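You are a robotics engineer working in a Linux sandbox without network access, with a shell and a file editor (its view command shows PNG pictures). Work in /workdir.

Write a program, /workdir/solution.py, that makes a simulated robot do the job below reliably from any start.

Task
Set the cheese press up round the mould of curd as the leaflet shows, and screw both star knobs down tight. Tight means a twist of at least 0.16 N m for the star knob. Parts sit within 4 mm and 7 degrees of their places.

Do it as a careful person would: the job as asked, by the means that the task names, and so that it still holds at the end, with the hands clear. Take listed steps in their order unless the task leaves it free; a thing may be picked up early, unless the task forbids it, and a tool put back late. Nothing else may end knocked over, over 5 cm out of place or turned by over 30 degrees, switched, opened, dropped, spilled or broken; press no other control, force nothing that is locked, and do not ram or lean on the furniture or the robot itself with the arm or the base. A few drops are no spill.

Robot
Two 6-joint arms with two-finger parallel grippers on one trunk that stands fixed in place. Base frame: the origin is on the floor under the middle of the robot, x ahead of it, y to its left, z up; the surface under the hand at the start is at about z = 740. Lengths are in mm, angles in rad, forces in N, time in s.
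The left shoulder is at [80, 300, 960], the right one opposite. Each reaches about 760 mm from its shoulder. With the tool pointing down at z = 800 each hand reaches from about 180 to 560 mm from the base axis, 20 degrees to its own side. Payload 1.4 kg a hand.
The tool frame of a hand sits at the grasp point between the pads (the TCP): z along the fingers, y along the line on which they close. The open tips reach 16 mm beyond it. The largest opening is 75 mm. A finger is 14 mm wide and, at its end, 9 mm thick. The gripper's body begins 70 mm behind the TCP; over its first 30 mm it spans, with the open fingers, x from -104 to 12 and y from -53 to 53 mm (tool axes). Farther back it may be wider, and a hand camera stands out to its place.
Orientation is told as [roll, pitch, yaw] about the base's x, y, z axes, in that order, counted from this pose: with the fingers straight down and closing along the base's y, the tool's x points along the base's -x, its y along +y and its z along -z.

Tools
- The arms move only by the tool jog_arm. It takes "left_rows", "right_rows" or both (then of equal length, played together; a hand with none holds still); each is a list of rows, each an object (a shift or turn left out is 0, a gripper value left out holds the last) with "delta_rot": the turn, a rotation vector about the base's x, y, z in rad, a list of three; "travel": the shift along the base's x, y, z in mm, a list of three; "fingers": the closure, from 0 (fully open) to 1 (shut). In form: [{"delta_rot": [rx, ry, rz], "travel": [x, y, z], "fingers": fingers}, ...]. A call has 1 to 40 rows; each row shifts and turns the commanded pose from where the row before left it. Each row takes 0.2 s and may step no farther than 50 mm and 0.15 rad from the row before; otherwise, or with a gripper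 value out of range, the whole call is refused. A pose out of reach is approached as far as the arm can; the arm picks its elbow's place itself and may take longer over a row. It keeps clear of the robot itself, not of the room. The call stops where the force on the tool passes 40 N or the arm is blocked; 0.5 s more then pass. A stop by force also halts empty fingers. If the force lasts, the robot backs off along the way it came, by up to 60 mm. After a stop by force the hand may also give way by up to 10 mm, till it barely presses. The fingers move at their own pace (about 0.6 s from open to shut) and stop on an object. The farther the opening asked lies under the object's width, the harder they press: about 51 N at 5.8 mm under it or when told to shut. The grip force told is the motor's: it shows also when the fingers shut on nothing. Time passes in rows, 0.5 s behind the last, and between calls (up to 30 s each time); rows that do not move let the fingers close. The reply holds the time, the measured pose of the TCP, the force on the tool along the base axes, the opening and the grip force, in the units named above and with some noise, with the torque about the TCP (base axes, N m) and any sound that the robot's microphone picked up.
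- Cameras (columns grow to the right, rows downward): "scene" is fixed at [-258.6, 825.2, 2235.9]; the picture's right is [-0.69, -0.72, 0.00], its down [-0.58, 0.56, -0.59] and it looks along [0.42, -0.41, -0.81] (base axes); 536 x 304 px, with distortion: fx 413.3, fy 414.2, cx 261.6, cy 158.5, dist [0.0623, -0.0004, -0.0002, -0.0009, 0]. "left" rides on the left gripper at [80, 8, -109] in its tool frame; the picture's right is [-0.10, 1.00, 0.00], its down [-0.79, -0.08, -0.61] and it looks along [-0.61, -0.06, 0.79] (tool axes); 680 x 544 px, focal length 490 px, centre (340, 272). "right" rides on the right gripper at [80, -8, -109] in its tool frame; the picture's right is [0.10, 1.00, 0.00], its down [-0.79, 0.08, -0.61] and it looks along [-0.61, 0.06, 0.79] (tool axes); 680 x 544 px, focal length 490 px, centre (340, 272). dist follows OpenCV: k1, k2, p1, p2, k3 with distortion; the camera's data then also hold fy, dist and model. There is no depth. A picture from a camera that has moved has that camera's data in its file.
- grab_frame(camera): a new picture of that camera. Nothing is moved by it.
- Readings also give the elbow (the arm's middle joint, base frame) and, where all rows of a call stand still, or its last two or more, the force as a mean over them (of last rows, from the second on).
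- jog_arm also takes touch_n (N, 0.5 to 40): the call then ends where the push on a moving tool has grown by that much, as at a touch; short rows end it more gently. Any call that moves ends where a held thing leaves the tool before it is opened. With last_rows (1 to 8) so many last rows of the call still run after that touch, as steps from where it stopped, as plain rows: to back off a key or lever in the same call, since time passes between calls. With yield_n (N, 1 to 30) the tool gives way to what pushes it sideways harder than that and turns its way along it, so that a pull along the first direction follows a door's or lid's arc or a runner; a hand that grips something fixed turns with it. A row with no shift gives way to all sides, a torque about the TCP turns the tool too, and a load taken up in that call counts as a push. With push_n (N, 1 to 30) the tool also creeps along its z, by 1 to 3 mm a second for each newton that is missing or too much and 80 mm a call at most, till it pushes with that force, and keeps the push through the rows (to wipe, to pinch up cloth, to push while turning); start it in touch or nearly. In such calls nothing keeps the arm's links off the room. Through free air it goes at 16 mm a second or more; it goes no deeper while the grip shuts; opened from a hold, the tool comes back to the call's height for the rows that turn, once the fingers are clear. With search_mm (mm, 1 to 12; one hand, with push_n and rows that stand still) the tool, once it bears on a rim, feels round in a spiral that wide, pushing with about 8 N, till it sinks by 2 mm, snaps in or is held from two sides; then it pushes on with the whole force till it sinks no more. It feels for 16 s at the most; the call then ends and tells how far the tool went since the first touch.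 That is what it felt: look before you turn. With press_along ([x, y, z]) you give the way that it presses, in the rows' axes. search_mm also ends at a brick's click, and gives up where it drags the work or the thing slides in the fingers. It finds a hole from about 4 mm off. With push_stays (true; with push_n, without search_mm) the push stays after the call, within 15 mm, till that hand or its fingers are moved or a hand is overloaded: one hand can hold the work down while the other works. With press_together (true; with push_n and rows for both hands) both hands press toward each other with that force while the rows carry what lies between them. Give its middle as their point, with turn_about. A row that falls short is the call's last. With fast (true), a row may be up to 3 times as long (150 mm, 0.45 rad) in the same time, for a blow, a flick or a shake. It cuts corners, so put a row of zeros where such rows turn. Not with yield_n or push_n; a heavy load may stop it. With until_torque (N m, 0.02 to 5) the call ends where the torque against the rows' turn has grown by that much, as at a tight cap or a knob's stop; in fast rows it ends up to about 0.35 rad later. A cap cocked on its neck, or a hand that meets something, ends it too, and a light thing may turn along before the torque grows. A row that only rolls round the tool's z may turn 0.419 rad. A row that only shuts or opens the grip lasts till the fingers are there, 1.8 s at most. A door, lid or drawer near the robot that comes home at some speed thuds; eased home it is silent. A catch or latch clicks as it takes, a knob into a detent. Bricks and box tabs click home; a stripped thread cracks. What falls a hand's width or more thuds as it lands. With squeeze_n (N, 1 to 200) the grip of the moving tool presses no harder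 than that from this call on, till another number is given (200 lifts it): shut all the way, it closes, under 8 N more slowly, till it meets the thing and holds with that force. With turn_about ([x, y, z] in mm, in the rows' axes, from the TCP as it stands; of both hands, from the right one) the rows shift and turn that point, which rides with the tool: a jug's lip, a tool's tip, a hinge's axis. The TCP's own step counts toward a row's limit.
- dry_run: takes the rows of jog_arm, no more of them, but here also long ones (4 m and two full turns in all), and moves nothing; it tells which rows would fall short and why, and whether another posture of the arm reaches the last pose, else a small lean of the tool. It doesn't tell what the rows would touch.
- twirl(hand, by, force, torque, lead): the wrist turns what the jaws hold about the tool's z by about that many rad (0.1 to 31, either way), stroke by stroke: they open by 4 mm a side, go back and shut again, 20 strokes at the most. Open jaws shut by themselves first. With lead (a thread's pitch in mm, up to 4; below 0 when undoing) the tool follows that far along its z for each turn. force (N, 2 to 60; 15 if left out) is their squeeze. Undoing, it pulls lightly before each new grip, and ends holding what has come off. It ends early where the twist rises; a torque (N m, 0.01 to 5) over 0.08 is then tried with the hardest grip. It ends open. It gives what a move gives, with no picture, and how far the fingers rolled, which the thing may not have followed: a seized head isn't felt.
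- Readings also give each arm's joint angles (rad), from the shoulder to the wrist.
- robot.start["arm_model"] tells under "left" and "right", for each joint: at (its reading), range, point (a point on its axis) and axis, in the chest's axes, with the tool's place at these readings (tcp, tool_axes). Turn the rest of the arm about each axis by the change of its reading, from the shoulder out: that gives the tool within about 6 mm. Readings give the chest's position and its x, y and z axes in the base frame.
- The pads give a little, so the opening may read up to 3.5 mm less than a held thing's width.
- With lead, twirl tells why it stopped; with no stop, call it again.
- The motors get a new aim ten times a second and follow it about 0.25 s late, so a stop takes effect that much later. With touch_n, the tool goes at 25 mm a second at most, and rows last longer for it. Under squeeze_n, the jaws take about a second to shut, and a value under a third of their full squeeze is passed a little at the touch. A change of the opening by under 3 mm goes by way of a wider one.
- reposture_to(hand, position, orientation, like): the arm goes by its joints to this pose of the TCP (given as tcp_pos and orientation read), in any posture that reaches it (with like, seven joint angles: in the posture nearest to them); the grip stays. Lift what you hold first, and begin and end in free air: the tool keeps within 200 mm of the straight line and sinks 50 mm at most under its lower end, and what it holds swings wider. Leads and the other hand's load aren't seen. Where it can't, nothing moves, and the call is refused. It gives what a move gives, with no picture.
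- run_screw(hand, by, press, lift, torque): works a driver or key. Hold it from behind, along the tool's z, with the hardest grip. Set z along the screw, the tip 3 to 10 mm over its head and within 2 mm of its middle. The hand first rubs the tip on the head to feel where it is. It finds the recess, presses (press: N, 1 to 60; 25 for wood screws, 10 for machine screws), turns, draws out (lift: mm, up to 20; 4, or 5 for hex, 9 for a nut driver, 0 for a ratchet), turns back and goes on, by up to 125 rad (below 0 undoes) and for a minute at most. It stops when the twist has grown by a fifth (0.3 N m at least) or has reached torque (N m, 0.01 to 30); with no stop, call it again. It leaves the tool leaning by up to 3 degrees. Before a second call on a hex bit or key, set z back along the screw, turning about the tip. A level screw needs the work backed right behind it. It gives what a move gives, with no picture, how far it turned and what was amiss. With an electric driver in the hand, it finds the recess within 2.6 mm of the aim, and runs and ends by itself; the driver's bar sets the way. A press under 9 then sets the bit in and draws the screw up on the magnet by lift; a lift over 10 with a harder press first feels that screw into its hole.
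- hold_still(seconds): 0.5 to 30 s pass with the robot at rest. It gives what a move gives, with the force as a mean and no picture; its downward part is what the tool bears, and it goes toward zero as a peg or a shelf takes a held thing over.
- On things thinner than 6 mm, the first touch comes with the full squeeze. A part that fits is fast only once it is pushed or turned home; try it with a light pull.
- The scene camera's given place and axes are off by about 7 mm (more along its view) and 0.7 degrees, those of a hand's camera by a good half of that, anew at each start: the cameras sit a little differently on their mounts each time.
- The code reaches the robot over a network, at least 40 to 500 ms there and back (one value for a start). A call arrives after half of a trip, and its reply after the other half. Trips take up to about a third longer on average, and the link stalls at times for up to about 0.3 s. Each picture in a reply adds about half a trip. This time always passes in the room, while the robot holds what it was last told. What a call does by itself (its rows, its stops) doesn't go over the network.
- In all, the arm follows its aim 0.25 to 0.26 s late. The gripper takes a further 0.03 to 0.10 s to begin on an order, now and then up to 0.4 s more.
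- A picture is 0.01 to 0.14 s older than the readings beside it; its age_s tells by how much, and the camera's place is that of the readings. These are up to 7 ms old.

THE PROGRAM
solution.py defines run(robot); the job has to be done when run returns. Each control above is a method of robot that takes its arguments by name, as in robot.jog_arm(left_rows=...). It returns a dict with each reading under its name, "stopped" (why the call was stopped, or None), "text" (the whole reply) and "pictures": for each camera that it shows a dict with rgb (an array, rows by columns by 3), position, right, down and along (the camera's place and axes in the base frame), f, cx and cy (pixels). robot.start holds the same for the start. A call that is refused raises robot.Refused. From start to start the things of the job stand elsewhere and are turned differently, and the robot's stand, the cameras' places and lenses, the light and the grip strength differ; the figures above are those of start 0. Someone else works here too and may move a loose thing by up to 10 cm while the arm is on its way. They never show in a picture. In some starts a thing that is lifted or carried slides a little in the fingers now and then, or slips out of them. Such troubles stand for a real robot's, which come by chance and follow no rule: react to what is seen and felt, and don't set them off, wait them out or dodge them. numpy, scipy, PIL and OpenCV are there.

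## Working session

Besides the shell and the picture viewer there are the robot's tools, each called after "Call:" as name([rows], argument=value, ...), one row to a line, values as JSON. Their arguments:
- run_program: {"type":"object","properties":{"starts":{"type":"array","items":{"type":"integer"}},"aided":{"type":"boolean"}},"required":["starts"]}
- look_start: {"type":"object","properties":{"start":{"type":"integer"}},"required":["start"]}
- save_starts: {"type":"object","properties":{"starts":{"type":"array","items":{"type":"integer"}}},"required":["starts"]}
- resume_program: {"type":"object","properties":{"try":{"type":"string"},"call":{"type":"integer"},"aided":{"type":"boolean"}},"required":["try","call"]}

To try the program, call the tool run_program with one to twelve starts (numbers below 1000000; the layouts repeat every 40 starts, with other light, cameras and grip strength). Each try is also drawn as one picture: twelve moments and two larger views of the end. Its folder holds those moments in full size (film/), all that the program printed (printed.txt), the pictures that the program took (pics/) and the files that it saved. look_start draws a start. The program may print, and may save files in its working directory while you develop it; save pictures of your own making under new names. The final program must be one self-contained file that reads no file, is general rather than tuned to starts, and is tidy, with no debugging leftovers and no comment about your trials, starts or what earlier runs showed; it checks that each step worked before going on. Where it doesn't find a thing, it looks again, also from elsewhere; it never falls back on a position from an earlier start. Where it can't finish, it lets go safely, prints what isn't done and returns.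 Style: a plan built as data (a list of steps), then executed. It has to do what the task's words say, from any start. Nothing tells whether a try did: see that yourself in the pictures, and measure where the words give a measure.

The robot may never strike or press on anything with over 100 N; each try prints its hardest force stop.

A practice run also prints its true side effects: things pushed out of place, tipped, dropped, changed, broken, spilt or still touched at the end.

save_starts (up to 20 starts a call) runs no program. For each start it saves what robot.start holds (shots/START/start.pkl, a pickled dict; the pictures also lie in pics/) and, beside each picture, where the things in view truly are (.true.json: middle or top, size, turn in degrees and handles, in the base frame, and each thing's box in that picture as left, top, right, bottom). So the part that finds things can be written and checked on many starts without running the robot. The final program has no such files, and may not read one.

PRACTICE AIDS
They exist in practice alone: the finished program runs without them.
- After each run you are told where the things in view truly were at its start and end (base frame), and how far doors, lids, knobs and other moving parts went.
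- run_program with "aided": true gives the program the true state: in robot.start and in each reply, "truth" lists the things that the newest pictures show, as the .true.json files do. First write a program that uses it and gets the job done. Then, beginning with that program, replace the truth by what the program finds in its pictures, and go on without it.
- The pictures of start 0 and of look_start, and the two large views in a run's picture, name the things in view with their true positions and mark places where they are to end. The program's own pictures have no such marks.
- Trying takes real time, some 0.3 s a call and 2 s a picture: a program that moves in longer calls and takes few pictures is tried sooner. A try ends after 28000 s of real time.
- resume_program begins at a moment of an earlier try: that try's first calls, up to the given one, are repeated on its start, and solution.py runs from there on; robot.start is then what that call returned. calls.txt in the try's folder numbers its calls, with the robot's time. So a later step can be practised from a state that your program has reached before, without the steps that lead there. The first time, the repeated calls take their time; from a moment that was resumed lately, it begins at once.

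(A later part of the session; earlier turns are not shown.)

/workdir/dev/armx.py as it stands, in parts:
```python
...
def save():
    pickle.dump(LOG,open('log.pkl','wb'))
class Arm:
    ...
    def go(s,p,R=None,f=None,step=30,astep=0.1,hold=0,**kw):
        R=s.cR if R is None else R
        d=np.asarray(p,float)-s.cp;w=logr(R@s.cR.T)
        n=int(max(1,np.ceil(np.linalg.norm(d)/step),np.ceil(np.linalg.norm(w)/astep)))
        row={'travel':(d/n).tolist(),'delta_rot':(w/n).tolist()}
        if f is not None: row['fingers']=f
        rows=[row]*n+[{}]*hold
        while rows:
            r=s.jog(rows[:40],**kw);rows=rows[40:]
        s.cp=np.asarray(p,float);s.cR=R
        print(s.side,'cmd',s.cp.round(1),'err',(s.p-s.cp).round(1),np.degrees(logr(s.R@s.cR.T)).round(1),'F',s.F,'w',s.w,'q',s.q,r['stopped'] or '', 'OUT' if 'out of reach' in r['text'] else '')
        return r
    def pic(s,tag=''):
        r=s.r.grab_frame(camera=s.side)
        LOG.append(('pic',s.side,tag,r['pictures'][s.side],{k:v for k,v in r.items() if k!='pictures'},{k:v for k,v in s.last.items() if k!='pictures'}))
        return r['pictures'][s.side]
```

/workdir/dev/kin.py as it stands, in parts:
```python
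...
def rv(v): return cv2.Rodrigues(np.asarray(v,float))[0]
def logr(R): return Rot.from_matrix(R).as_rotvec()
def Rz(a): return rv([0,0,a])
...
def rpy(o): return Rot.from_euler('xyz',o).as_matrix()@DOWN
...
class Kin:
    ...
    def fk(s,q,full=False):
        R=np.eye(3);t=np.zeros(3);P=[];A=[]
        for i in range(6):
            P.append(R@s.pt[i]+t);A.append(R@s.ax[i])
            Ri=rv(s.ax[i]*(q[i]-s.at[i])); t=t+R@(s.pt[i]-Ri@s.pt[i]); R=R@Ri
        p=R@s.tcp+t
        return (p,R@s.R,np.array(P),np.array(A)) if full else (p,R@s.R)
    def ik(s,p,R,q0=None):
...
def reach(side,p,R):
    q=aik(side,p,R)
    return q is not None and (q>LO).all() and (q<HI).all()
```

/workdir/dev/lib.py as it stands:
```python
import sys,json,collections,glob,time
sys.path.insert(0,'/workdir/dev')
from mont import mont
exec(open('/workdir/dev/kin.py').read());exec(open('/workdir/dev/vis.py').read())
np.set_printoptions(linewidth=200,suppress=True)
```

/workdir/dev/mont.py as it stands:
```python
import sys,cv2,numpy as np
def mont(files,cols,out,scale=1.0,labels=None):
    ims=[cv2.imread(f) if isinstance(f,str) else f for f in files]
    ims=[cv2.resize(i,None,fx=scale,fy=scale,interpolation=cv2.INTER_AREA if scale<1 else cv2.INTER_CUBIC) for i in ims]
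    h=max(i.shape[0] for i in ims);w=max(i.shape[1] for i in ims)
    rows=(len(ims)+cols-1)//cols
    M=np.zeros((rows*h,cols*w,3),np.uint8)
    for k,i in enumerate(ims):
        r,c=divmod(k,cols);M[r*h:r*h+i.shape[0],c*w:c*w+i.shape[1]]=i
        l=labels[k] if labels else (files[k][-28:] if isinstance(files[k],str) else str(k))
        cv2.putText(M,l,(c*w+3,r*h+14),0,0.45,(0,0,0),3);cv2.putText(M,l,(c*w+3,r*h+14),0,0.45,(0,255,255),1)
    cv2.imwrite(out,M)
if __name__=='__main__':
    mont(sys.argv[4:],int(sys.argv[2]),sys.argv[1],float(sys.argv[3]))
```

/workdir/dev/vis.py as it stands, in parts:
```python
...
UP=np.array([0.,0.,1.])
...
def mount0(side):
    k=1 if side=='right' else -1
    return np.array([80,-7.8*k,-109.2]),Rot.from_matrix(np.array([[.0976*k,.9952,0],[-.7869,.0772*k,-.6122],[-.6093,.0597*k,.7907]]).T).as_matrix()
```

View /workdir/dev/m1.png

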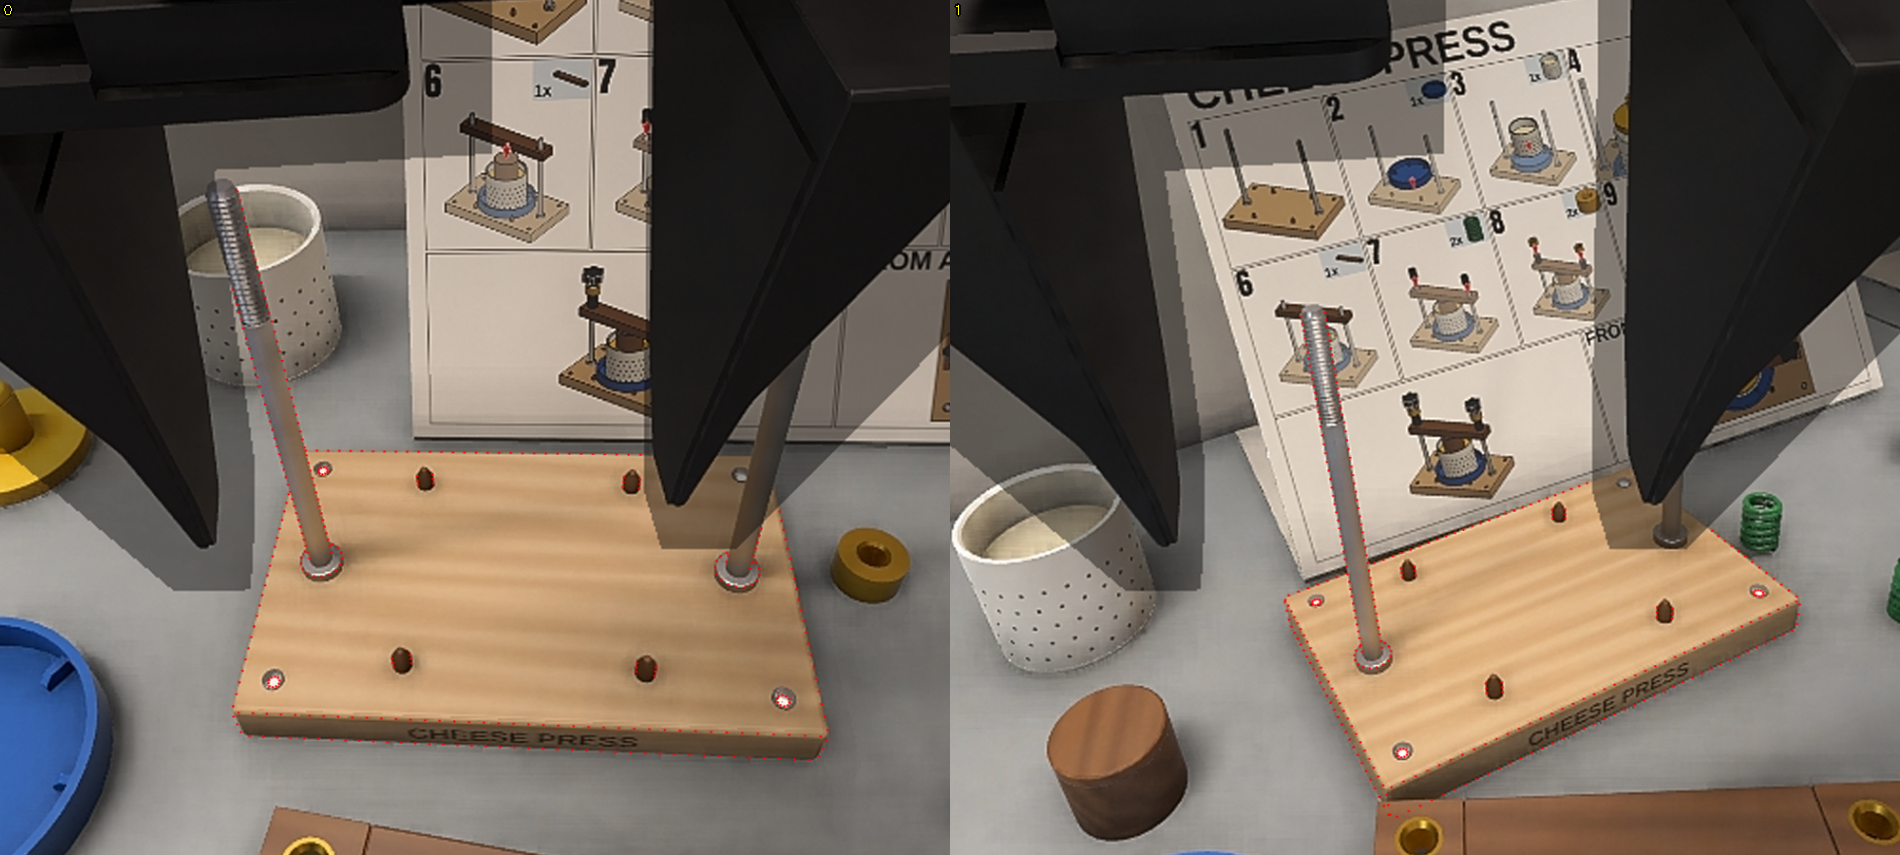

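```bash
cd /workdir; cat > dev/t14.py <<'E'
from lib import *
from scipy.optimize import least_squares
D=pickle.load(open('dev/pnp.pkl','rb'))
def grav(K,q):
    p,R,P,A=K.fk(q,True)
    coms=[(1.25,(P[1]+P[2])/2,1),(0.85,(P[2]+P[3])/2,2),(0.46,(P[3]+P[4])/2,3),(0.36,P[5],4),(0.7,p+R@[-44,0,-90],5)]
    return np.array([sum(m*9.81e-3*np.cross(c-P[i],-UP)@A[i] for m,c,j in coms if j>=i) for i in range(6)])
for st in (3,1):
  start=pickle.load(open(f'shots/{st}/start.pkl','rb'))
  LOG=pickle.load(open(f'runs/006_start{st}/log.pkl','rb'))
  for sd in ('left','right'):
    K=Kin(start,sd);rows=[d for d in D if d[0]==st and d[1]==sd and d[7]>.76];data=[]
    seq=[(e[4]['t'],np.array(e[4][sd+'_joint angles'])[J]) for e in LOG if e[0]=='jog']
    for _,_,r,t0,C0,bp,bR,sc in rows:
        q=np.array(r[sd+'_joint angles'])[J];p,R=K.fk(q);mt,mC=mount0(sd)
        q,_=K.ik(t0-C0@mC.T@mt,C0@mC.T,q)
        dr=np.zeros(6)
        prev=None
        for t,qq in seq:
            if t>r['t']:break
            if prev is not None: dr=np.clip(dr+(qq-prev)/0.01,-1,1)
            prev=qq
        data.append((q,grav(K,q),bR.T@(t0-bp),bR.T@C0,dr))
    for name,use in (('off',[1,0,0,0,0]),('off+mount',[1,1,0,0,0]),('+grav',[1,1,1,0,0]),('+dir',[1,1,1,1,0]),('+base',[1,1,1,0,1])):
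        sig=np.r_[[1e3,1e3,5,1],np.full(6,.05)*use[0],np.r_[4,4,4,.007,.007,.007]*use[1],np.r_[.001,.005,.005,.02,.02,.02]*use[2],np.full(6,.01)*use[3],np.full(2,.02)*use[4]]
        def res(u,raw=False):
            x=u*sig;o=[]
            for q,g,tc,Cc,dr in data:
                p,R=K.fk(q+x[4:10]+x[16:22]*g+x[22:28]*dr);B=rv([x[28],x[29],0]);p=B@(p-K.pt[0])+K.pt[0];R=B@R
                t=p+R@(mt+x[10:13]);C=R@rv(x[13:16])@mC;Rb=Rz(x[3]);pb=np.array([x[0]+480,x[1]+50,x[2]+740])
                E=(Rb@Cc)@C.T;pe=t+E.T@(pb+UP*60-(pb+Rb@tc))-pb-UP*60
                o.append(np.r_[pe,np.degrees(logr(E)),(pb+Rb@tc)-t])
            o=np.array(o)
            return o if raw else np.r_[(o[:,:6]/[.7,.7,.7,.2,.2,.2]).ravel(),u]
        s=least_squares(res,np.zeros(30));x=s.x*sig;o=res(s.x,True)
        print(st,sd,len(data),'%-10s'%name,'rms',np.sqrt((o**2).mean(0)).round(2))
        if name in('+dir',):print('   press',x[:3].round(1),np.degrees(x[3]).round(2),'off',np.degrees(x[4:10]).round(2),'mount',x[10:13].round(1),np.degrees(x[13:16]).round(2),'\n   comp',(x[16:22]*1e3).round(1),'dir',np.degrees(x[22:28]).round(2),'tau',np.mean([d[1] for d in data],0).round(1),np.std([d[1] for d in data],0).round(1))
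E
time python3 dev/t14.py
```

```text
3 left 15 off        rms [1.64 1.88 2.43 0.32 0.2  0.08 1.94 2.62 3.1 ]
3 left 15 off+mount  rms [0.55 0.33 0.51 0.13 0.14 0.09 0.89 0.84 1.32]
3 left 15 +grav      rms [0.49 0.32 0.44 0.14 0.16 0.09 0.93 0.87 1.36]
3 left 15 +dir       rms [0.38 0.31 0.46 0.11 0.14 0.08 0.92 0.73 1.19]
   press [-44.6  47.    0. ] -0.18 off [ 0.    0.05 -0.46  4.18  0.58  1.62] mount [ 6.5 -2.9 -5. ] [-0.49 -0.06  0.04] 
   comp [ 0.   0.5  3.1  0.  10.5  0. ] dir [-0.11 -0.03  0.05  0.03 -0.04 -0.04] tau [ 0.   5.3  5.2  0.4 -0.  -0. ] [0.  1.5 0.2 0.1 0.2 0. ]
3 left 15 +base      rms [0.39 0.33 0.29 0.09 0.14 0.07 0.78 0.58 1.05]
3 right 18 off        rms [0.61 0.88 0.82 0.09 0.23 0.08 1.43 0.82 1.63]
3 right 18 off+mount  rms [0.47 0.49 0.48 0.11 0.09 0.08 0.51 0.61 0.98]
3 right 18 +grav      rms [0.49 0.5  0.43 0.08 0.09 0.08 0.55 0.56 0.89]
3 right 18 +dir       rms [0.36 0.43 0.33 0.07 0.08 0.06 0.51 0.45 0.74]
   press [-36.1  46.4   4.2] 0.24 off [-0.01 -0.27 -0.61  2.7   0.05  1.19] mount [ 3.5 -2.  -3.1] [-0.35 -0.27  0.06] 
   comp [ 0.   0.7  1.7  1.  10.3  0. ] dir [-0.08  0.01  0.05  0.03 -0.02 -0.07] tau [ 0.   6.7  5.4  0.7 -0.  -0. ] [0.  1.9 0.2 0.2 0.1 0. ]
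3 right 18 +base      rms [0.45 0.5  0.31 0.06 0.07 0.07 0.49 0.42 0.57]
1 left 18 off        rms [1.06 1.08 1.1  0.18 0.22 0.12 1.19 1.17 1.54]
1 left 18 off+mount  rms [0.46 0.63 0.44 0.1  0.19 0.13 0.71 0.48 1.4 ]
1 left 18 +grav      rms [0.42 0.63 0.32 0.09 0.19 0.13 0.71 0.46 1.38]
1 left 18 +dir       rms [0.29 0.47 0.33 0.09 0.18 0.09 0.73 0.54 1.39]
   press [ 78.1 -60.9   0.7] -0.05 off [-0.   -0.   -0.75 -0.8  -0.52  4.67] mount [ 3.1 -0.6 -1.5] [-0.34 -0.23 -0.07] 
   comp [-0.   0.3  0.7  3.5 15.5 -0. ] dir [-0.06  0.01  0.01 -0.04  0.    0.02] tau [ 0.   6.5  5.3  0.6 -0.1  0. ] [0.  1.9 0.2 0.2 0.1 0. ]
1 left 18 +base      rms [0.42 0.62 0.27 0.08 0.17 0.1  0.65 0.47 1.26]
1 right 18 off        rms [1.6  2.02 0.81 0.24 0.22 0.14 1.85 1.49 1.42]
1 right 18 off+mount  rms [0.6  0.84 0.53 0.05 0.11 0.13 0.72 0.71 0.89]
1 right 18 +grav      rms [0.59 0.81 0.27 0.06 0.12 0.12 0.67 0.65 0.88]
1 right 18 +dir       rms [0.45 0.45 0.16 0.05 0.11 0.08 0.78 0.6  0.71]
   press [ 68.6 -61.8   0. ] -0.32 off [ 0.01 -0.2  -0.36  1.42  1.26 -4.49] mount [4.3 2.4 7.4] [-0.16  0.27 -0.15] 
   comp [ 0.   0.7  1.5  2.5  5.4 -0. ] dir [-0.11  0.    0.05  0.05 -0.03 -0.  ] tau [ 0.   7.7  5.3  0.6 -0.   0. ] [0.  1.5 0.2 0.2 0.2 0. ]
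1 right 18 +base      rms [0.59 0.78 0.31 0.05 0.12 0.12 0.65 0.62 0.85]
real	1m22.896s
user	1m18.518s
sys	0m0.381s
```

```bash
cd /workdir; cat > dev/t15.py <<'E'
from lib import *
for st in (3,1):
  LOG=pickle.load(open(f'runs/006_start{st}/log.pkl','rb'))
  start=pickle.load(open(f'shots/{st}/start.pkl','rb'))
  for sd in ('left','right'):
    o=[];K=Kin(start,sd)
    for e in LOG:
      if e[0]=='pic' and e[1]==sd:
        p=e[3];r=e[5];k=sd+'_';R=rpy(r[k+'orientation']);t=np.array(r[k+'tcp_pos']);mt,mC=mount0(sd)
        C=np.array([p['right'],p['down'],p['along']]).T
        pf,Rf=K.fk(np.array(r[k+'joint angles'])[J])
        o.append(np.r_[p['position']-(t+R@mt),np.degrees(logr(C@(R@mC).T)),R.T@(p['position']-(t+R@mt)),pf-t])
    o=np.array(o);print(st,sd,o.mean(0).round(2),o.std(0).round(2))
    if st==3 and sd=='left':print(o[:8].round(2))
st=pickle.load(open(f'shots/3/start.pkl','rb'))
for sd in ('left','right'):
  o=[]
  for s in range(40):
    st=pickle.load(open(f'shots/{s}/start.pkl','rb'));K=Kin(st,sd);P=K.pt
    # shoulder offset, links, zero offsets
    az=np.arctan2(*(P[3]-P[0])[1::-1]);Q=(P-P[0])@Rz(az)
    a=Q[2]-Q[1];b=Q[3]-Q[2];q=K.at
    W=P[5]+K.ax[5]*((P[4]-P[5])@K.ax[5]);d=K.R.T@(K.tcp-W)
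    o.append([Q[1,0],P[1,2],np.linalg.norm(a),np.linalg.norm(b),np.arctan2(a[0],a[2])-q[1],np.arctan2(b[0],b[2])-q[1]-q[2],np.linalg.norm(W-P[3]),*d,np.arctan2(*((W-P[3])@Rz(az))[[0,2]]*[1,-1])-(np.pi-q[1:4].sum()),*P[0,:2]])
  print(np.mean(o,0).round(4),np.std(o,0).round(4))
E
python3 dev/t15.py
```

```text
3 left [ 0.06  1.98  0.25  0.05 -0.1  -0.04  0.6   1.48 -0.55 -0.02 -0.02  0.01] [0.33 0.27 0.18 0.07 0.05 0.06 0.86 0.64 0.42 0.17 0.24 0.23]
[[-0.41  1.98  0.49 -0.02 -0.13 -0.09  0.04  2.   -0.54  0.02 -0.32  0.02]
 [ 0.09  2.    0.13  0.01 -0.02 -0.02 -0.42  1.96 -0.01  0.1  -0.37  0.04]
 [-0.09  1.92  0.55  0.06 -0.16 -0.05  1.37  1.08 -0.97  0.17 -0.13  0.39]
 [ 0.01  1.85  0.25  0.09 -0.09  0.05  0.42  1.68 -0.69 -0.02  0.08 -0.02]
 [-0.32  1.97  0.2   0.09 -0.1   0.01 -0.1   1.95 -0.45 -0.05 -0.06  0.03]
 [-0.21  1.89  0.15  0.1  -0.09 -0.03  1.24  1.39 -0.38 -0.14  0.01 -0.06]
 [ 0.17  1.94 -0.08 -0.04 -0.1  -0.07  1.67  0.84 -0.55 -0.02  0.33 -0.16]
 [ 0.22  2.04 -0.05  0.02 -0.14 -0.01  0.37  2.02 -0.08  0.23  0.09 -0.41]]
3 right [ 0.36 -0.43 -0.11  0.02 -0.09 -0.05  0.19 -0.44 -0.01 -0.03 -0.05 -0.12] [0.29 0.34 0.16 0.08 0.05 0.05 0.39 0.35 0.2  0.18 0.16 0.36]
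1 left [-1.66 -0.17  0.26  0.01  0.02 -0.04  1.08 -0.61 -0.81 -0.01  0.04  0.07] [0.25 0.24 0.32 0.04 0.04 0.04 0.64 0.62 0.33 0.25 0.3  0.29]
1 right [ 0.22  0.34 -0.04  0.    0.01 -0.   -0.2  -0.06  0.21  0.04  0.03 -0.  ] [0.34 0.33 0.37 0.04 0.05 0.12 0.43 0.42 0.3  0.25 0.24 0.32]
[ 20.0001 960.     264.006  252.2412  -0.      -0.2401  73.9958  43.9882  -0.0086 166.3004  -0.0001  60.     300.    ] [0.0003 0.     0.0315 0.0353 0.0001 0.0002 0.0432 0.0391 0.0407 0.044  0.0006 0.     0.    ]
[  19.9999  960.      263.9888  252.2436   -0.       -0.2402   74.01     43.992     0.0026  166.299    -0.0001   60.     -300.    ] [0.0036 0.     0.0284 0.0411 0.0001 0.0002 0.0421 0.0388 0.0384 0.0403 0.0005 0.     0.    ]
```

```bash
cd /workdir; mkdir -p src; cat > src/a_kin.py <<'E'
"""Sets up the cheese press as its leaflet shows and screws both star knobs tight.

The hand cameras do all the finding. Each arm is first calibrated on the press itself; every part is then
measured on the table, again in the fingers, and against its place before it is lowered.
Lengths are in mm, angles in rad. A body's origin is the middle of its underside.
"""
from dataclasses import dataclass

import cv2
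import numpy as np
from scipy.optimize import least_squares
from scipy.spatial.transform import Rotation

TABLE = 740.0
UP = np.array([0.0, 0.0, 1.0])
DEG = np.pi / 180
SIDES = {"left": 1, "right": -1}


class Trouble(Exception):
    """A step did not work out."""


# ---------------------------------------------------------------- geometry and kinematics

def unit(v):
    return v / np.linalg.norm(v, axis=-1, keepdims=True)


def turn(rotvec):
    return cv2.Rodrigues(np.asarray(rotvec, float))[0]


def rotvec(R):
    return Rotation.from_matrix(R).as_rotvec()


def yawed(angle):
    return turn(UP * angle)


def heading(v):
    return np.arctan2(v[1], v[0])


def wrap(angle, period=2 * np.pi):
    return (angle + period / 2) % period - period / 2


def lean(R):
    """The angle between a body's axis and the vertical."""
    return np.arccos(np.clip(R[2, 2], -1, 1))


FINGERS_DOWN = np.diag([-1.0, 1.0, -1.0])


def tool_axes(yaw, tilt, roll=0.0):
    """The tool leaning by tilt from straight down toward the heading yaw, closing level unless rolled."""
    return yawed(yaw) @ turn([0, -tilt, 0]) @ yawed(roll) @ FINGERS_DOWN


@dataclass
class Pose:
    p: np.ndarray
    R: np.ndarray

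    def __matmul__(self, other):
        return Pose(self.p + self.R @ other.p, self.R @ other.R)

    def inverse(self):
        return Pose(-self.R.T @ self.p, self.R.T)

    def world(self, points):
        return np.asarray(points, float) @ self.R.T + self.p

    def local(self, points):
        return (points - self.p) @ self.R

    def shifted(self, by):
        return Pose(self.p + by, self.R)

    def swung(self, angle, centre):
        """Turned about the vertical through centre."""
        return Pose(centre + yawed(angle) @ (self.p - centre), yawed(angle) @ self.R)

    def way_to(self, other, step, angle_step):
        """Evenly spaced poses up to the other one."""
        shift, spin = other.p - self.p, rotvec(other.R @ self.R.T)
        n = int(np.ceil(max(np.linalg.norm(shift) / step, np.linalg.norm(spin) / angle_step, 1)))
        return [Pose(self.p + shift * k / n, turn(spin * k / n) @ self.R) for k in range(1, n + 1)]


def upright(x, y, z=TABLE, yaw=0.0):
    return Pose(np.array([x, y, z], float), yawed(yaw))


UPPER_ARM, FOREARM, ELBOW_ZERO, WRIST = 264.0, 252.24, 0.2401, 74.0
TOOL_SIDE, TOOL_LENGTH = 44.0, 166.3
JOINT_LOW = np.array([-2.4, -1.3, 0.68, -1.45, 0.25, -1.95])
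JOINT_HIGH = np.array([2.4, 1.9, 2.85, 1.45, 2.89, 1.95])
SAG = np.array([0, 0.6e-3, 1.6e-3, 3e-3, 10e-3, 0])  # rad per N m of gravity torque


def arm_base(side):
    return np.array([60.0, 300.0 * SIDES[side], 960.0])


def forward(side, q):
    """The tool's pose, and the places of shoulder, elbow and both wrist joints."""
    s = SIDES[side]
    out = np.array([np.cos(q[0]), -s * np.sin(q[0]), 0])
    across = np.array([-out[1], out[0], 0])
    fore, tilt = q[1] + q[2] - ELBOW_ZERO, np.pi - q[1] - q[2] - q[3]
    swing, roll = s * (q[4] - np.pi / 2), -s * q[5]
    down = np.sin(tilt) * out - np.cos(tilt) * UP
    shoulder = arm_base(side) + 20 * out
    elbow = shoulder + UPPER_ARM * (np.sin(q[1]) * out + np.cos(q[1]) * UP)
    wrist = elbow + FOREARM * (np.sin(fore) * out + np.cos(fore) * UP)
    knuckle = wrist + WRIST * down
    z = np.cos(swing) * down + np.sin(swing) * across
    back = -np.cos(tilt) * out - np.sin(tilt) * UP
    sideways = np.cos(swing) * across - np.sin(swing) * down
    x, y = np.cos(roll) * back + np.sin(roll) * sideways, np.cos(roll) * sideways - np.sin(roll) * back
    tool = Pose(knuckle + TOOL_LENGTH * z + TOOL_SIDE * x, np.array([x, y, z]).T)
    return tool, np.array([shoulder, elbow, wrist, knuckle])


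def joints_for(side, tool):
    """The joint angles for a tool pose; beyond the arm's length, those of the stretched arm."""
    s, (x, y, z) = SIDES[side], tool.R.T
    knuckle = tool.p - TOOL_LENGTH * z - TOOL_SIDE * x - arm_base(side)
    azimuth = heading(knuckle)
    out = np.array([np.cos(azimuth), np.sin(azimuth), 0])
    tilt = np.arctan2(z @ out, -z[2])
    swing = np.arcsin(np.clip(z[1] * out[0] - z[0] * out[1], -1, 1))
    a, b = knuckle @ out - 20 - WRIST * np.sin(tilt), knuckle[2] + WRIST * np.cos(tilt)
    bend = np.arccos(np.clip((a * a + b * b - UPPER_ARM ** 2 - FOREARM ** 2) / (2 * UPPER_ARM * FOREARM), -1, 1))
    shoulder = np.arctan2(a, b) - np.arctan2(FOREARM * np.sin(bend), UPPER_ARM + FOREARM * np.cos(bend))
    elbow = bend + ELBOW_ZERO
    back = -np.cos(tilt) * out - np.sin(tilt) * UP
    return np.array([-s * azimuth, shoulder, elbow, np.pi - tilt - shoulder - elbow,
                     np.pi / 2 + s * swing, -s * np.arctan2(-back @ y, back @ x)])


def gravity_torques(q):
    tilt, swing = np.pi - q[1] - q[2] - q[3], q[4] - np.pi / 2
    wrist = np.sin(tilt) * (0.94 + 0.52 * np.cos(swing))
    elbow = wrist + 4.8 * np.sin(q[1] + q[2] - ELBOW_ZERO)
    return np.array([0, elbow + 7.8 * np.sin(q[1]), elbow, wrist, -0.52 * np.sin(swing) * np.cos(tilt), 0])


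class ArmModel:
    """Links what an arm reads to where its tool and camera truly are."""

    # joint offsets, camera shift, camera turn, base shift
    SPREAD = np.array([0.01, 0.01, 0.02, 0.06, 0.06, 0.06, 5, 5, 5, 0.007, 0.007, 0.007, 2, 2, 1.5])

    def __init__(self, side):
        k = -SIDES[side]
        axes = np.array([[0.0976 * k, 0.9952, 0], [-0.7869, 0.0772 * k, -0.6122], [-0.6093, 0.0597 * k, 0.7907]])
        self.side = side
        self.given_mount = Pose(np.array([80, -7.8 * k, -109.2]), Rotation.from_matrix(axes.T).as_matrix())
        self.errors = np.zeros(len(self.SPREAD))

    def mount(self):
        return Pose(self.given_mount.p + self.errors[6:9], turn(self.errors[9:12]) @ self.given_mount.R)

    def true_tool(self, q):
        return forward(self.side, q + self.errors[:6] + SAG * gravity_torques(q))[0].shifted(self.errors[12:])

    def joints(self, true_tool):
        """The joint readings at which the tool truly has this pose."""
        q = joints_for(self.side, true_tool.shifted(-self.errors[12:])) - self.errors[:6]
        return q - SAG * gravity_torques(q - SAG * gravity_torques(q))

    def slack(self, true_tool):
        """How far the joints stay from their ends at this pose; negative where it is out of reach."""
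        q = self.joints(true_tool)
        if q[2] + self.errors[2] < ELBOW_ZERO + 0.05:
            return -1.0
        return min((q - JOINT_LOW).min(), (JOINT_HIGH - q).min(), JOINT_HIGH[3] - q[3] - self.errors[3])
E
cat > dev/t16.py <<'E'
import pickle,sys
exec(open('src/a_kin.py').read())
L=pickle.load(open('runs/006_start3/log.pkl','rb'));o=[]
for e in L:
    if e[0]=='jog':
        r=e[4];k=e[1]+'_';T=Pose(np.array(r[k+'tcp_pos']),Rotation.from_euler('xyz',r[k+'orientation']).as_matrix()@FINGERS_DOWN)
        q=joints_for(e[1],T);U=forward(e[1],q)[0];m=ArmModel(e[1]);m.errors=m.SPREAD.copy()
        o.append(np.r_[q-np.array(r[k+'joint angles'])[[0,1,3,4,5,6]],U.p-T.p,rotvec(U.R@T.R.T),m.joints(m.true_tool(q))-q])
print(np.abs(o).max(0).round(4))
E
python3 dev/t16.py
cat > dev/e3.py <<'E'
def run(robot):
    A={s:Arm(robot,s) for s in ('left','right')};d=np.radians
    tr=robot.start['truth'];LOG.append(('truth',tr))
    c=np.array([t for t in tr if t['name']=='press leaflet'][0]['centre'])+[-190,140,0];c[2]=762
    def aim(a,pt,yaw,tilt,dist,roll=0,ang=0.36):
        R=tool(d(yaw),d(tilt),d(roll));cam=pt-R@np.array([-np.sin(ang),0,np.cos(ang)])*dist;p=cam-R@[80,0,-109]
        return p,R
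    def visit(a,p,R):
        hi=np.r_[p[:2],max(p[2],990)];h0=np.r_[a.cp[:2],max(a.cp[2],990)];w=logr(R@a.cR.T)
        if not(all(reach(a.side,h0+(hi-h0)*u,rv(w*u)@a.cR) for u in np.linspace(0,1,9)) and reach(a.side,p,R)):return False
        if h0[2]>a.cp[2]+1:a.go(h0)
        a.go(hi,R)
        if hi[2]>p[2]+1:a.go(p)
        return True
    for a in A.values(): a.go([380,300*np.sign(a.p[1]),990],tool(0,d(15)))
    for side,a in A.items():
        s=1 if side=='left' else -1
        for f in (0,.33,.66,1):
            a.go([330,330*s,900],tool(0,d(-15)),f=f,hold=2);a.pic('finger')
        a.go([380,300*s,990],tool(0,d(15)),f=0)
        for yaw,tilt,dist,roll in ((35,20,420,0),(0,20,380,0),(65,10,360,0),(35,35,350,20),(20,5,350,-25),(70,30,400,-15)):
            p,R=aim(a,c,-s*yaw,tilt,dist,roll*s);p[2]=max(p[2],990 if p[0]>c[0]-150 else 900)
            if visit(a,p,R):a.pic('cal')
        done=set()
        for t in tr:
            n=t['name'];pt=np.array(t['centre'],float)
            if n.split()[-1] not in (('tray','mould','follower','block','bar') if s>0 else ('spring','collar','knob')) or n in done or abs(pt[1])>480: continue
            done.add(n);az=np.degrees(np.arctan2(pt[1]-300*s,pt[0]-60));big=max(t['size'])>70
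            for tilt in (15,45):
                p,R=aim(a,pt,az,tilt,(250 if big else 190) if tilt<30 else (230 if big else 170),0,0.33)
                if min(np.hypot(*(q-c-[0,k*88,0])[:2]) for k in (-1,1) for q in (p,p+R@[80,0,-109],p+R@[-100,0,-70]))>110 and p[2]>(835 if s>0 else 795) and visit(a,p,R):a.pic(n)
        visit(a,np.array([380,300*s,990.]),tool(0,d(15)))
    save()
E
sed -i 's/^        print(s.side/        if r["stopped"] or "out of reach" in r["text"]: print(s.side/' dev/armx.py
cat dev/kin.py dev/armx.py dev/e3.py > solution.py
```

```text
[0.0035 0.0027 0.0046 0.0035 0.003  0.0041 0.     0.     0.     0.
 0.     0.     0.     0.     0.     0.     0.     0.    ]
```

Call:
run_program(starts=[23,17], aided=true)

```text
start 23: the program ran to its end; ended at 93 s after 70 calls; force stops 0; side effects: none; picture: runs/007_start23/film.png
truly, at the start (base frame, mm): whey tray middle [308.0, 260.0, 751.0], turned 90.0 degrees; curd mould middle [465.0, 254.0, 779.0], turned 118.0 degrees; press follower middle [590.0, 278.0, 763.0], turned -70.0 degrees; pusher block middle [342.0, 384.0, 761.0], turned 39.0 degrees; pressure bar middle [276.0, 68.0, 749.0], turned -92.0 degrees; press spring middle [221.0, -87.0, 756.0], turned 136.0 degrees; brass collar middle [335.0, -283.0, 748.0], turned -14.0 degrees; press spring middle [247.0, -246.0, 756.0], turned 121.0 degrees; brass collar middle [432.0, -244.0, 748.0], turned 17.0 degrees; star knob middle [383.0, -157.0, 754.0], turned 112.0 degrees; star knob middle [403.0, -318.0, 754.0], turned -81.0 degrees; press leaflet middle [595.0, -124.0, 873.0], turned -88.0 degrees; cream spout middle [277.0, -520.0, 757.0], turned 100.0 degrees; separator leaflet middle [547.0, -630.0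, 873.0], turned -90.0 degrees; skim milk spout middle [113.0, -575.0, 757.0], turned 82.0 degrees
truly, at the end (base frame, mm): whey tray middle [308.0, 260.0, 751.0], turned 90.0 degrees; curd mould middle [465.0, 254.0, 779.0], turned 118.0 degrees; press follower middle [590.0, 278.0, 763.0], turned -70.0 degrees; pusher block middle [342.0, 384.0, 761.0], turned 39.0 degrees; pressure bar middle [276.0, 68.0, 749.0], turned -92.0 degrees; press spring middle [221.0, -87.0, 756.0], turned 136.0 degrees; brass collar middle [335.0, -283.0, 748.0], turned -14.0 degrees; press spring middle [247.0, -246.0, 756.0], turned 121.0 degrees; brass collar middle [432.0, -244.0, 748.0], turned 17.0 degrees; star knob middle [383.0, -157.0, 754.0], turned 112.0 degrees; star knob middle [403.0, -318.0, 754.0], turned -81.0 degrees; press leaflet middle [595.0, -124.0, 873.0], turned -88.0 degrees; cream spout middle [277.0, -520.0, 757.0], turned 100.0 degrees; separator leaflet middle [547.0, -630.0, 873.0], turned -90.0 degrees

start 17: the program ran to its end; ended at 113 s after 70 calls; force stops 0; side effects: none; picture: runs/007_start17/film.png
truly, at the start (base frame, mm): whey tray middle [346.0, 228.0, 751.0], turned -88.0 degrees; curd mould middle [508.0, 314.0, 779.0], turned -157.0 degrees; press follower middle [635.0, 360.0, 763.0], turned 142.0 degrees; pusher block middle [355.0, 404.0, 761.0], turned 41.0 degrees; pressure bar middle [309.0, 32.0, 749.0], turned -95.0 degrees; press spring middle [309.0, -180.0, 756.0], turned -12.0 degrees; brass collar middle [368.0, -249.0, 748.0], turned -36.0 degrees; press spring middle [463.0, -232.0, 756.0], turned -160.0 degrees; brass collar middle [335.0, -109.0, 748.0], turned -5.0 degrees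; star knob middle [473.0, -135.0, 754.0], turned 70.0 degrees; star knob middle [383.0, -171.0, 754.0], turned -144.0 degrees; press leaflet middle [642.0, -142.0, 873.0], turned -90.0 degrees; separator leaflet middle [597.0, -630.0, 873.0], turned -90.0 degrees; linen tray middle [288.0, 702.0, 758.0], turned -90.0 degrees
truly, at the end (base frame, mm): curd mould middle [508.0, 314.0, 779.0], turned -157.0 degrees; press follower middle [635.0, 360.0, 763.0], turned 142.0 degrees; pusher block middle [355.0, 404.0, 761.0], turned 41.0 degrees; pressure bar middle [309.0, 32.0, 749.0], turned -95.0 degrees; press spring middle [309.0, -180.0, 756.0], turned -12.0 degrees; brass collar middle [368.0, -249.0, 748.0], turned -36.0 degrees; press spring middle [463.0, -232.0, 756.0], turned -160.0 degrees; brass collar middle [335.0, -109.0, 748.0], turned -5.0 degrees; star knob middle [473.0, -135.0, 754.0], turned 70.0 degrees; star knob middle [383.0, -171.0, 754.0], turned -144.0 degrees; press leaflet middle [642.0, -142.0, 873.0], turned -90.0 degrees; cream spout middle [327.0, -520.0, 757.0], turned 100.0 degrees; separator leaflet middle [597.0, -630.0, 873.0], turned -90.0 degrees
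```

```bash
cd /workdir; ls; ls dev src runs; cat src/a_kin.py
```

```text
dev
pics
runs
shots
solution.py
src
start0
dev:
armx.py
e1.py
e2.py
e3.py
kin.py
lay.py
lay2.py
lib.py
m1.png
m2.png
m3.png
mont.py
o.txt
pnp.pkl
t1.py
t10.py
t11.py
t12.py
t13.py
t14.py
t15.py
t16.py
t2.py
t3.py
t4.py
t5.py
t6.py
t7.py
t8.py
t9.py
vis.py

runs:
002_start1
004_start1
005_start6
006_start1
006_start3
007_start17
007_start23

src:
a_kin.py
"""Sets up the cheese press as its leaflet shows and screws both star knobs tight.

The hand cameras do all the finding. Each arm is first calibrated on the press itself; every part is then
measured on the table, again in the fingers, and against its place before it is lowered.
Lengths are in mm, angles in rad. A body's origin is the middle of its underside.
"""
from dataclasses import dataclass

import cv2
import numpy as np
from scipy.optimize import least_squares
from scipy.spatial.transform import Rotation

TABLE = 740.0
UP = np.array([0.0, 0.0, 1.0])
DEG = np.pi / 180
SIDES = {"left": 1, "right": -1}


class Trouble(Exception):
    """A step did not work out."""


# ---------------------------------------------------------------- geometry and kinematics

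def unit(v):
    return v / np.linalg.norm(v, axis=-1, keepdims=True)


def turn(rotvec):
    return cv2.Rodrigues(np.asarray(rotvec, float))[0]


def rotvec(R):
    return Rotation.from_matrix(R).as_rotvec()


def yawed(angle):
    return turn(UP * angle)


def heading(v):
    return np.arctan2(v[1], v[0])


def wrap(angle, period=2 * np.pi):
    return (angle + period / 2) % period - period / 2


def lean(R):
    """The angle between a body's axis and the vertical."""
    return np.arccos(np.clip(R[2, 2], -1, 1))


FINGERS_DOWN = np.diag([-1.0, 1.0, -1.0])


def tool_axes(yaw, tilt, roll=0.0):
    """The tool leaning by tilt from straight down toward the heading yaw, closing level unless rolled."""
    return yawed(yaw) @ turn([0, -tilt, 0]) @ yawed(roll) @ FINGERS_DOWN


@dataclass
class Pose:
    p: np.ndarray
    R: np.ndarray

    def __matmul__(self, other):
        return Pose(self.p + self.R @ other.p, self.R @ other.R)

    def inverse(self):
        return Pose(-self.R.T @ self.p, self.R.T)

    def world(self, points):
        return np.asarray(points, float) @ self.R.T + self.p

    def local(self, points):
        return (points - self.p) @ self.R

    def shifted(self, by):
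        return Pose(self.p + by, self.R)

    def swung(self, angle, centre):
        """Turned about the vertical through centre."""
        return Pose(centre + yawed(angle) @ (self.p - centre), yawed(angle) @ self.R)

    def way_to(self, other, step, angle_step):
        """Evenly spaced poses up to the other one."""
        shift, spin = other.p - self.p, rotvec(other.R @ self.R.T)
        n = int(np.ceil(max(np.linalg.norm(shift) / step, np.linalg.norm(spin) / angle_step, 1)))
        return [Pose(self.p + shift * k / n, turn(spin * k / n) @ self.R) for k in range(1, n + 1)]


def upright(x, y, z=TABLE, yaw=0.0):
    return Pose(np.array([x, y, z], float), yawed(yaw))


UPPER_ARM, FOREARM, ELBOW_ZERO, WRIST = 264.0, 252.24, 0.2401, 74.0
TOOL_SIDE, TOOL_LENGTH = 44.0, 166.3
JOINT_LOW = np.array([-2.4, -1.3, 0.68, -1.45, 0.25, -1.95])
JOINT_HIGH = np.array([2.4, 1.9, 2.85, 1.45, 2.89, 1.95])
SAG = np.array([0, 0.6e-3, 1.6e-3, 3e-3, 10e-3, 0])  # rad per N m of gravity torque


def arm_base(side):
    return np.array([60.0, 300.0 * SIDES[side], 960.0])


def forward(side, q):
    """The tool's pose, and the places of shoulder, elbow and both wrist joints."""
    s = SIDES[side]
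    out = np.array([np.cos(q[0]), -s * np.sin(q[0]), 0])
    across = np.array([-out[1], out[0], 0])
    fore, tilt = q[1] + q[2] - ELBOW_ZERO, np.pi - q[1] - q[2] - q[3]
    swing, roll = s * (q[4] - np.pi / 2), -s * q[5]
    down = np.sin(tilt) * out - np.cos(tilt) * UP
    shoulder = arm_base(side) + 20 * out
    elbow = shoulder + UPPER_ARM * (np.sin(q[1]) * out + np.cos(q[1]) * UP)
    wrist = elbow + FOREARM * (np.sin(fore) * out + np.cos(fore) * UP)
    knuckle = wrist + WRIST * down
    z = np.cos(swing) * down + np.sin(swing) * across
    back = -np.cos(tilt) * out - np.sin(tilt) * UP
    sideways = np.cos(swing) * across - np.sin(swing) * down
    x, y = np.cos(roll) * back + np.sin(roll) * sideways, np.cos(roll) * sideways - np.sin(roll) * back
    tool = Pose(knuckle + TOOL_LENGTH * z + TOOL_SIDE * x, np.array([x, y, z]).T)
    return tool, np.array([shoulder, elbow, wrist, knuckle])


def joints_for(side, tool):
    """The joint angles for a tool pose; beyond the arm's length, those of the stretched arm."""
    s, (x, y, z) = SIDES[side], tool.R.T
    knuckle = tool.p - TOOL_LENGTH * z - TOOL_SIDE * x - arm_base(side)
    azimuth = heading(knuckle)
    out = np.array([np.cos(azimuth), np.sin(azimuth), 0])
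    tilt = np.arctan2(z @ out, -z[2])
    swing = np.arcsin(np.clip(z[1] * out[0] - z[0] * out[1], -1, 1))
    a, b = knuckle @ out - 20 - WRIST * np.sin(tilt), knuckle[2] + WRIST * np.cos(tilt)
    bend = np.arccos(np.clip((a * a + b * b - UPPER_ARM ** 2 - FOREARM ** 2) / (2 * UPPER_ARM * FOREARM), -1, 1))
    shoulder = np.arctan2(a, b) - np.arctan2(FOREARM * np.sin(bend), UPPER_ARM + FOREARM * np.cos(bend))
    elbow = bend + ELBOW_ZERO
    back = -np.cos(tilt) * out - np.sin(tilt) * UP
    return np.array([-s * azimuth, shoulder, elbow, np.pi - tilt - shoulder - elbow,
                     np.pi / 2 + s * swing, -s * np.arctan2(-back @ y, back @ x)])


def gravity_torques(q):
    tilt, swing = np.pi - q[1] - q[2] - q[3], q[4] - np.pi / 2
    wrist = np.sin(tilt) * (0.94 + 0.52 * np.cos(swing))
    elbow = wrist + 4.8 * np.sin(q[1] + q[2] - ELBOW_ZERO)
    return np.array([0, elbow + 7.8 * np.sin(q[1]), elbow, wrist, -0.52 * np.sin(swing) * np.cos(tilt), 0])


class ArmModel:
    """Links what an arm reads to where its tool and camera truly are."""

    # joint offsets, camera shift, camera turn, base shift
    SPREAD = np.array([0.01, 0.01, 0.02, 0.06, 0.06, 0.06, 5, 5, 5, 0.007, 0.007, 0.007, 2, 2, 1.5])

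    def __init__(self, side):
        k = -SIDES[side]
        axes = np.array([[0.0976 * k, 0.9952, 0], [-0.7869, 0.0772 * k, -0.6122], [-0.6093, 0.0597 * k, 0.7907]])
        self.side = side
        self.given_mount = Pose(np.array([80, -7.8 * k, -109.2]), Rotation.from_matrix(axes.T).as_matrix())
        self.errors = np.zeros(len(self.SPREAD))

    def mount(self):
        return Pose(self.given_mount.p + self.errors[6:9], turn(self.errors[9:12]) @ self.given_mount.R)

    def true_tool(self, q):
        return forward(self.side, q + self.errors[:6] + SAG * gravity_torques(q))[0].shifted(self.errors[12:])

    def joints(self, true_tool):
        """The joint readings at which the tool truly has this pose."""
        q = joints_for(self.side, true_tool.shifted(-self.errors[12:])) - self.errors[:6]
        return q - SAG * gravity_torques(q - SAG * gravity_torques(q))

    def slack(self, true_tool):
        """How far the joints stay from their ends at this pose; negative where it is out of reach."""
        q = self.joints(true_tool)
        if q[2] + self.errors[2] < ELBOW_ZERO + 0.05:
            return -1.0
        return min((q - JOINT_LOW).min(), (JOINT_HIGH - q).min(), JOINT_HIGH[3] - q[3] - self.errors[3])
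```

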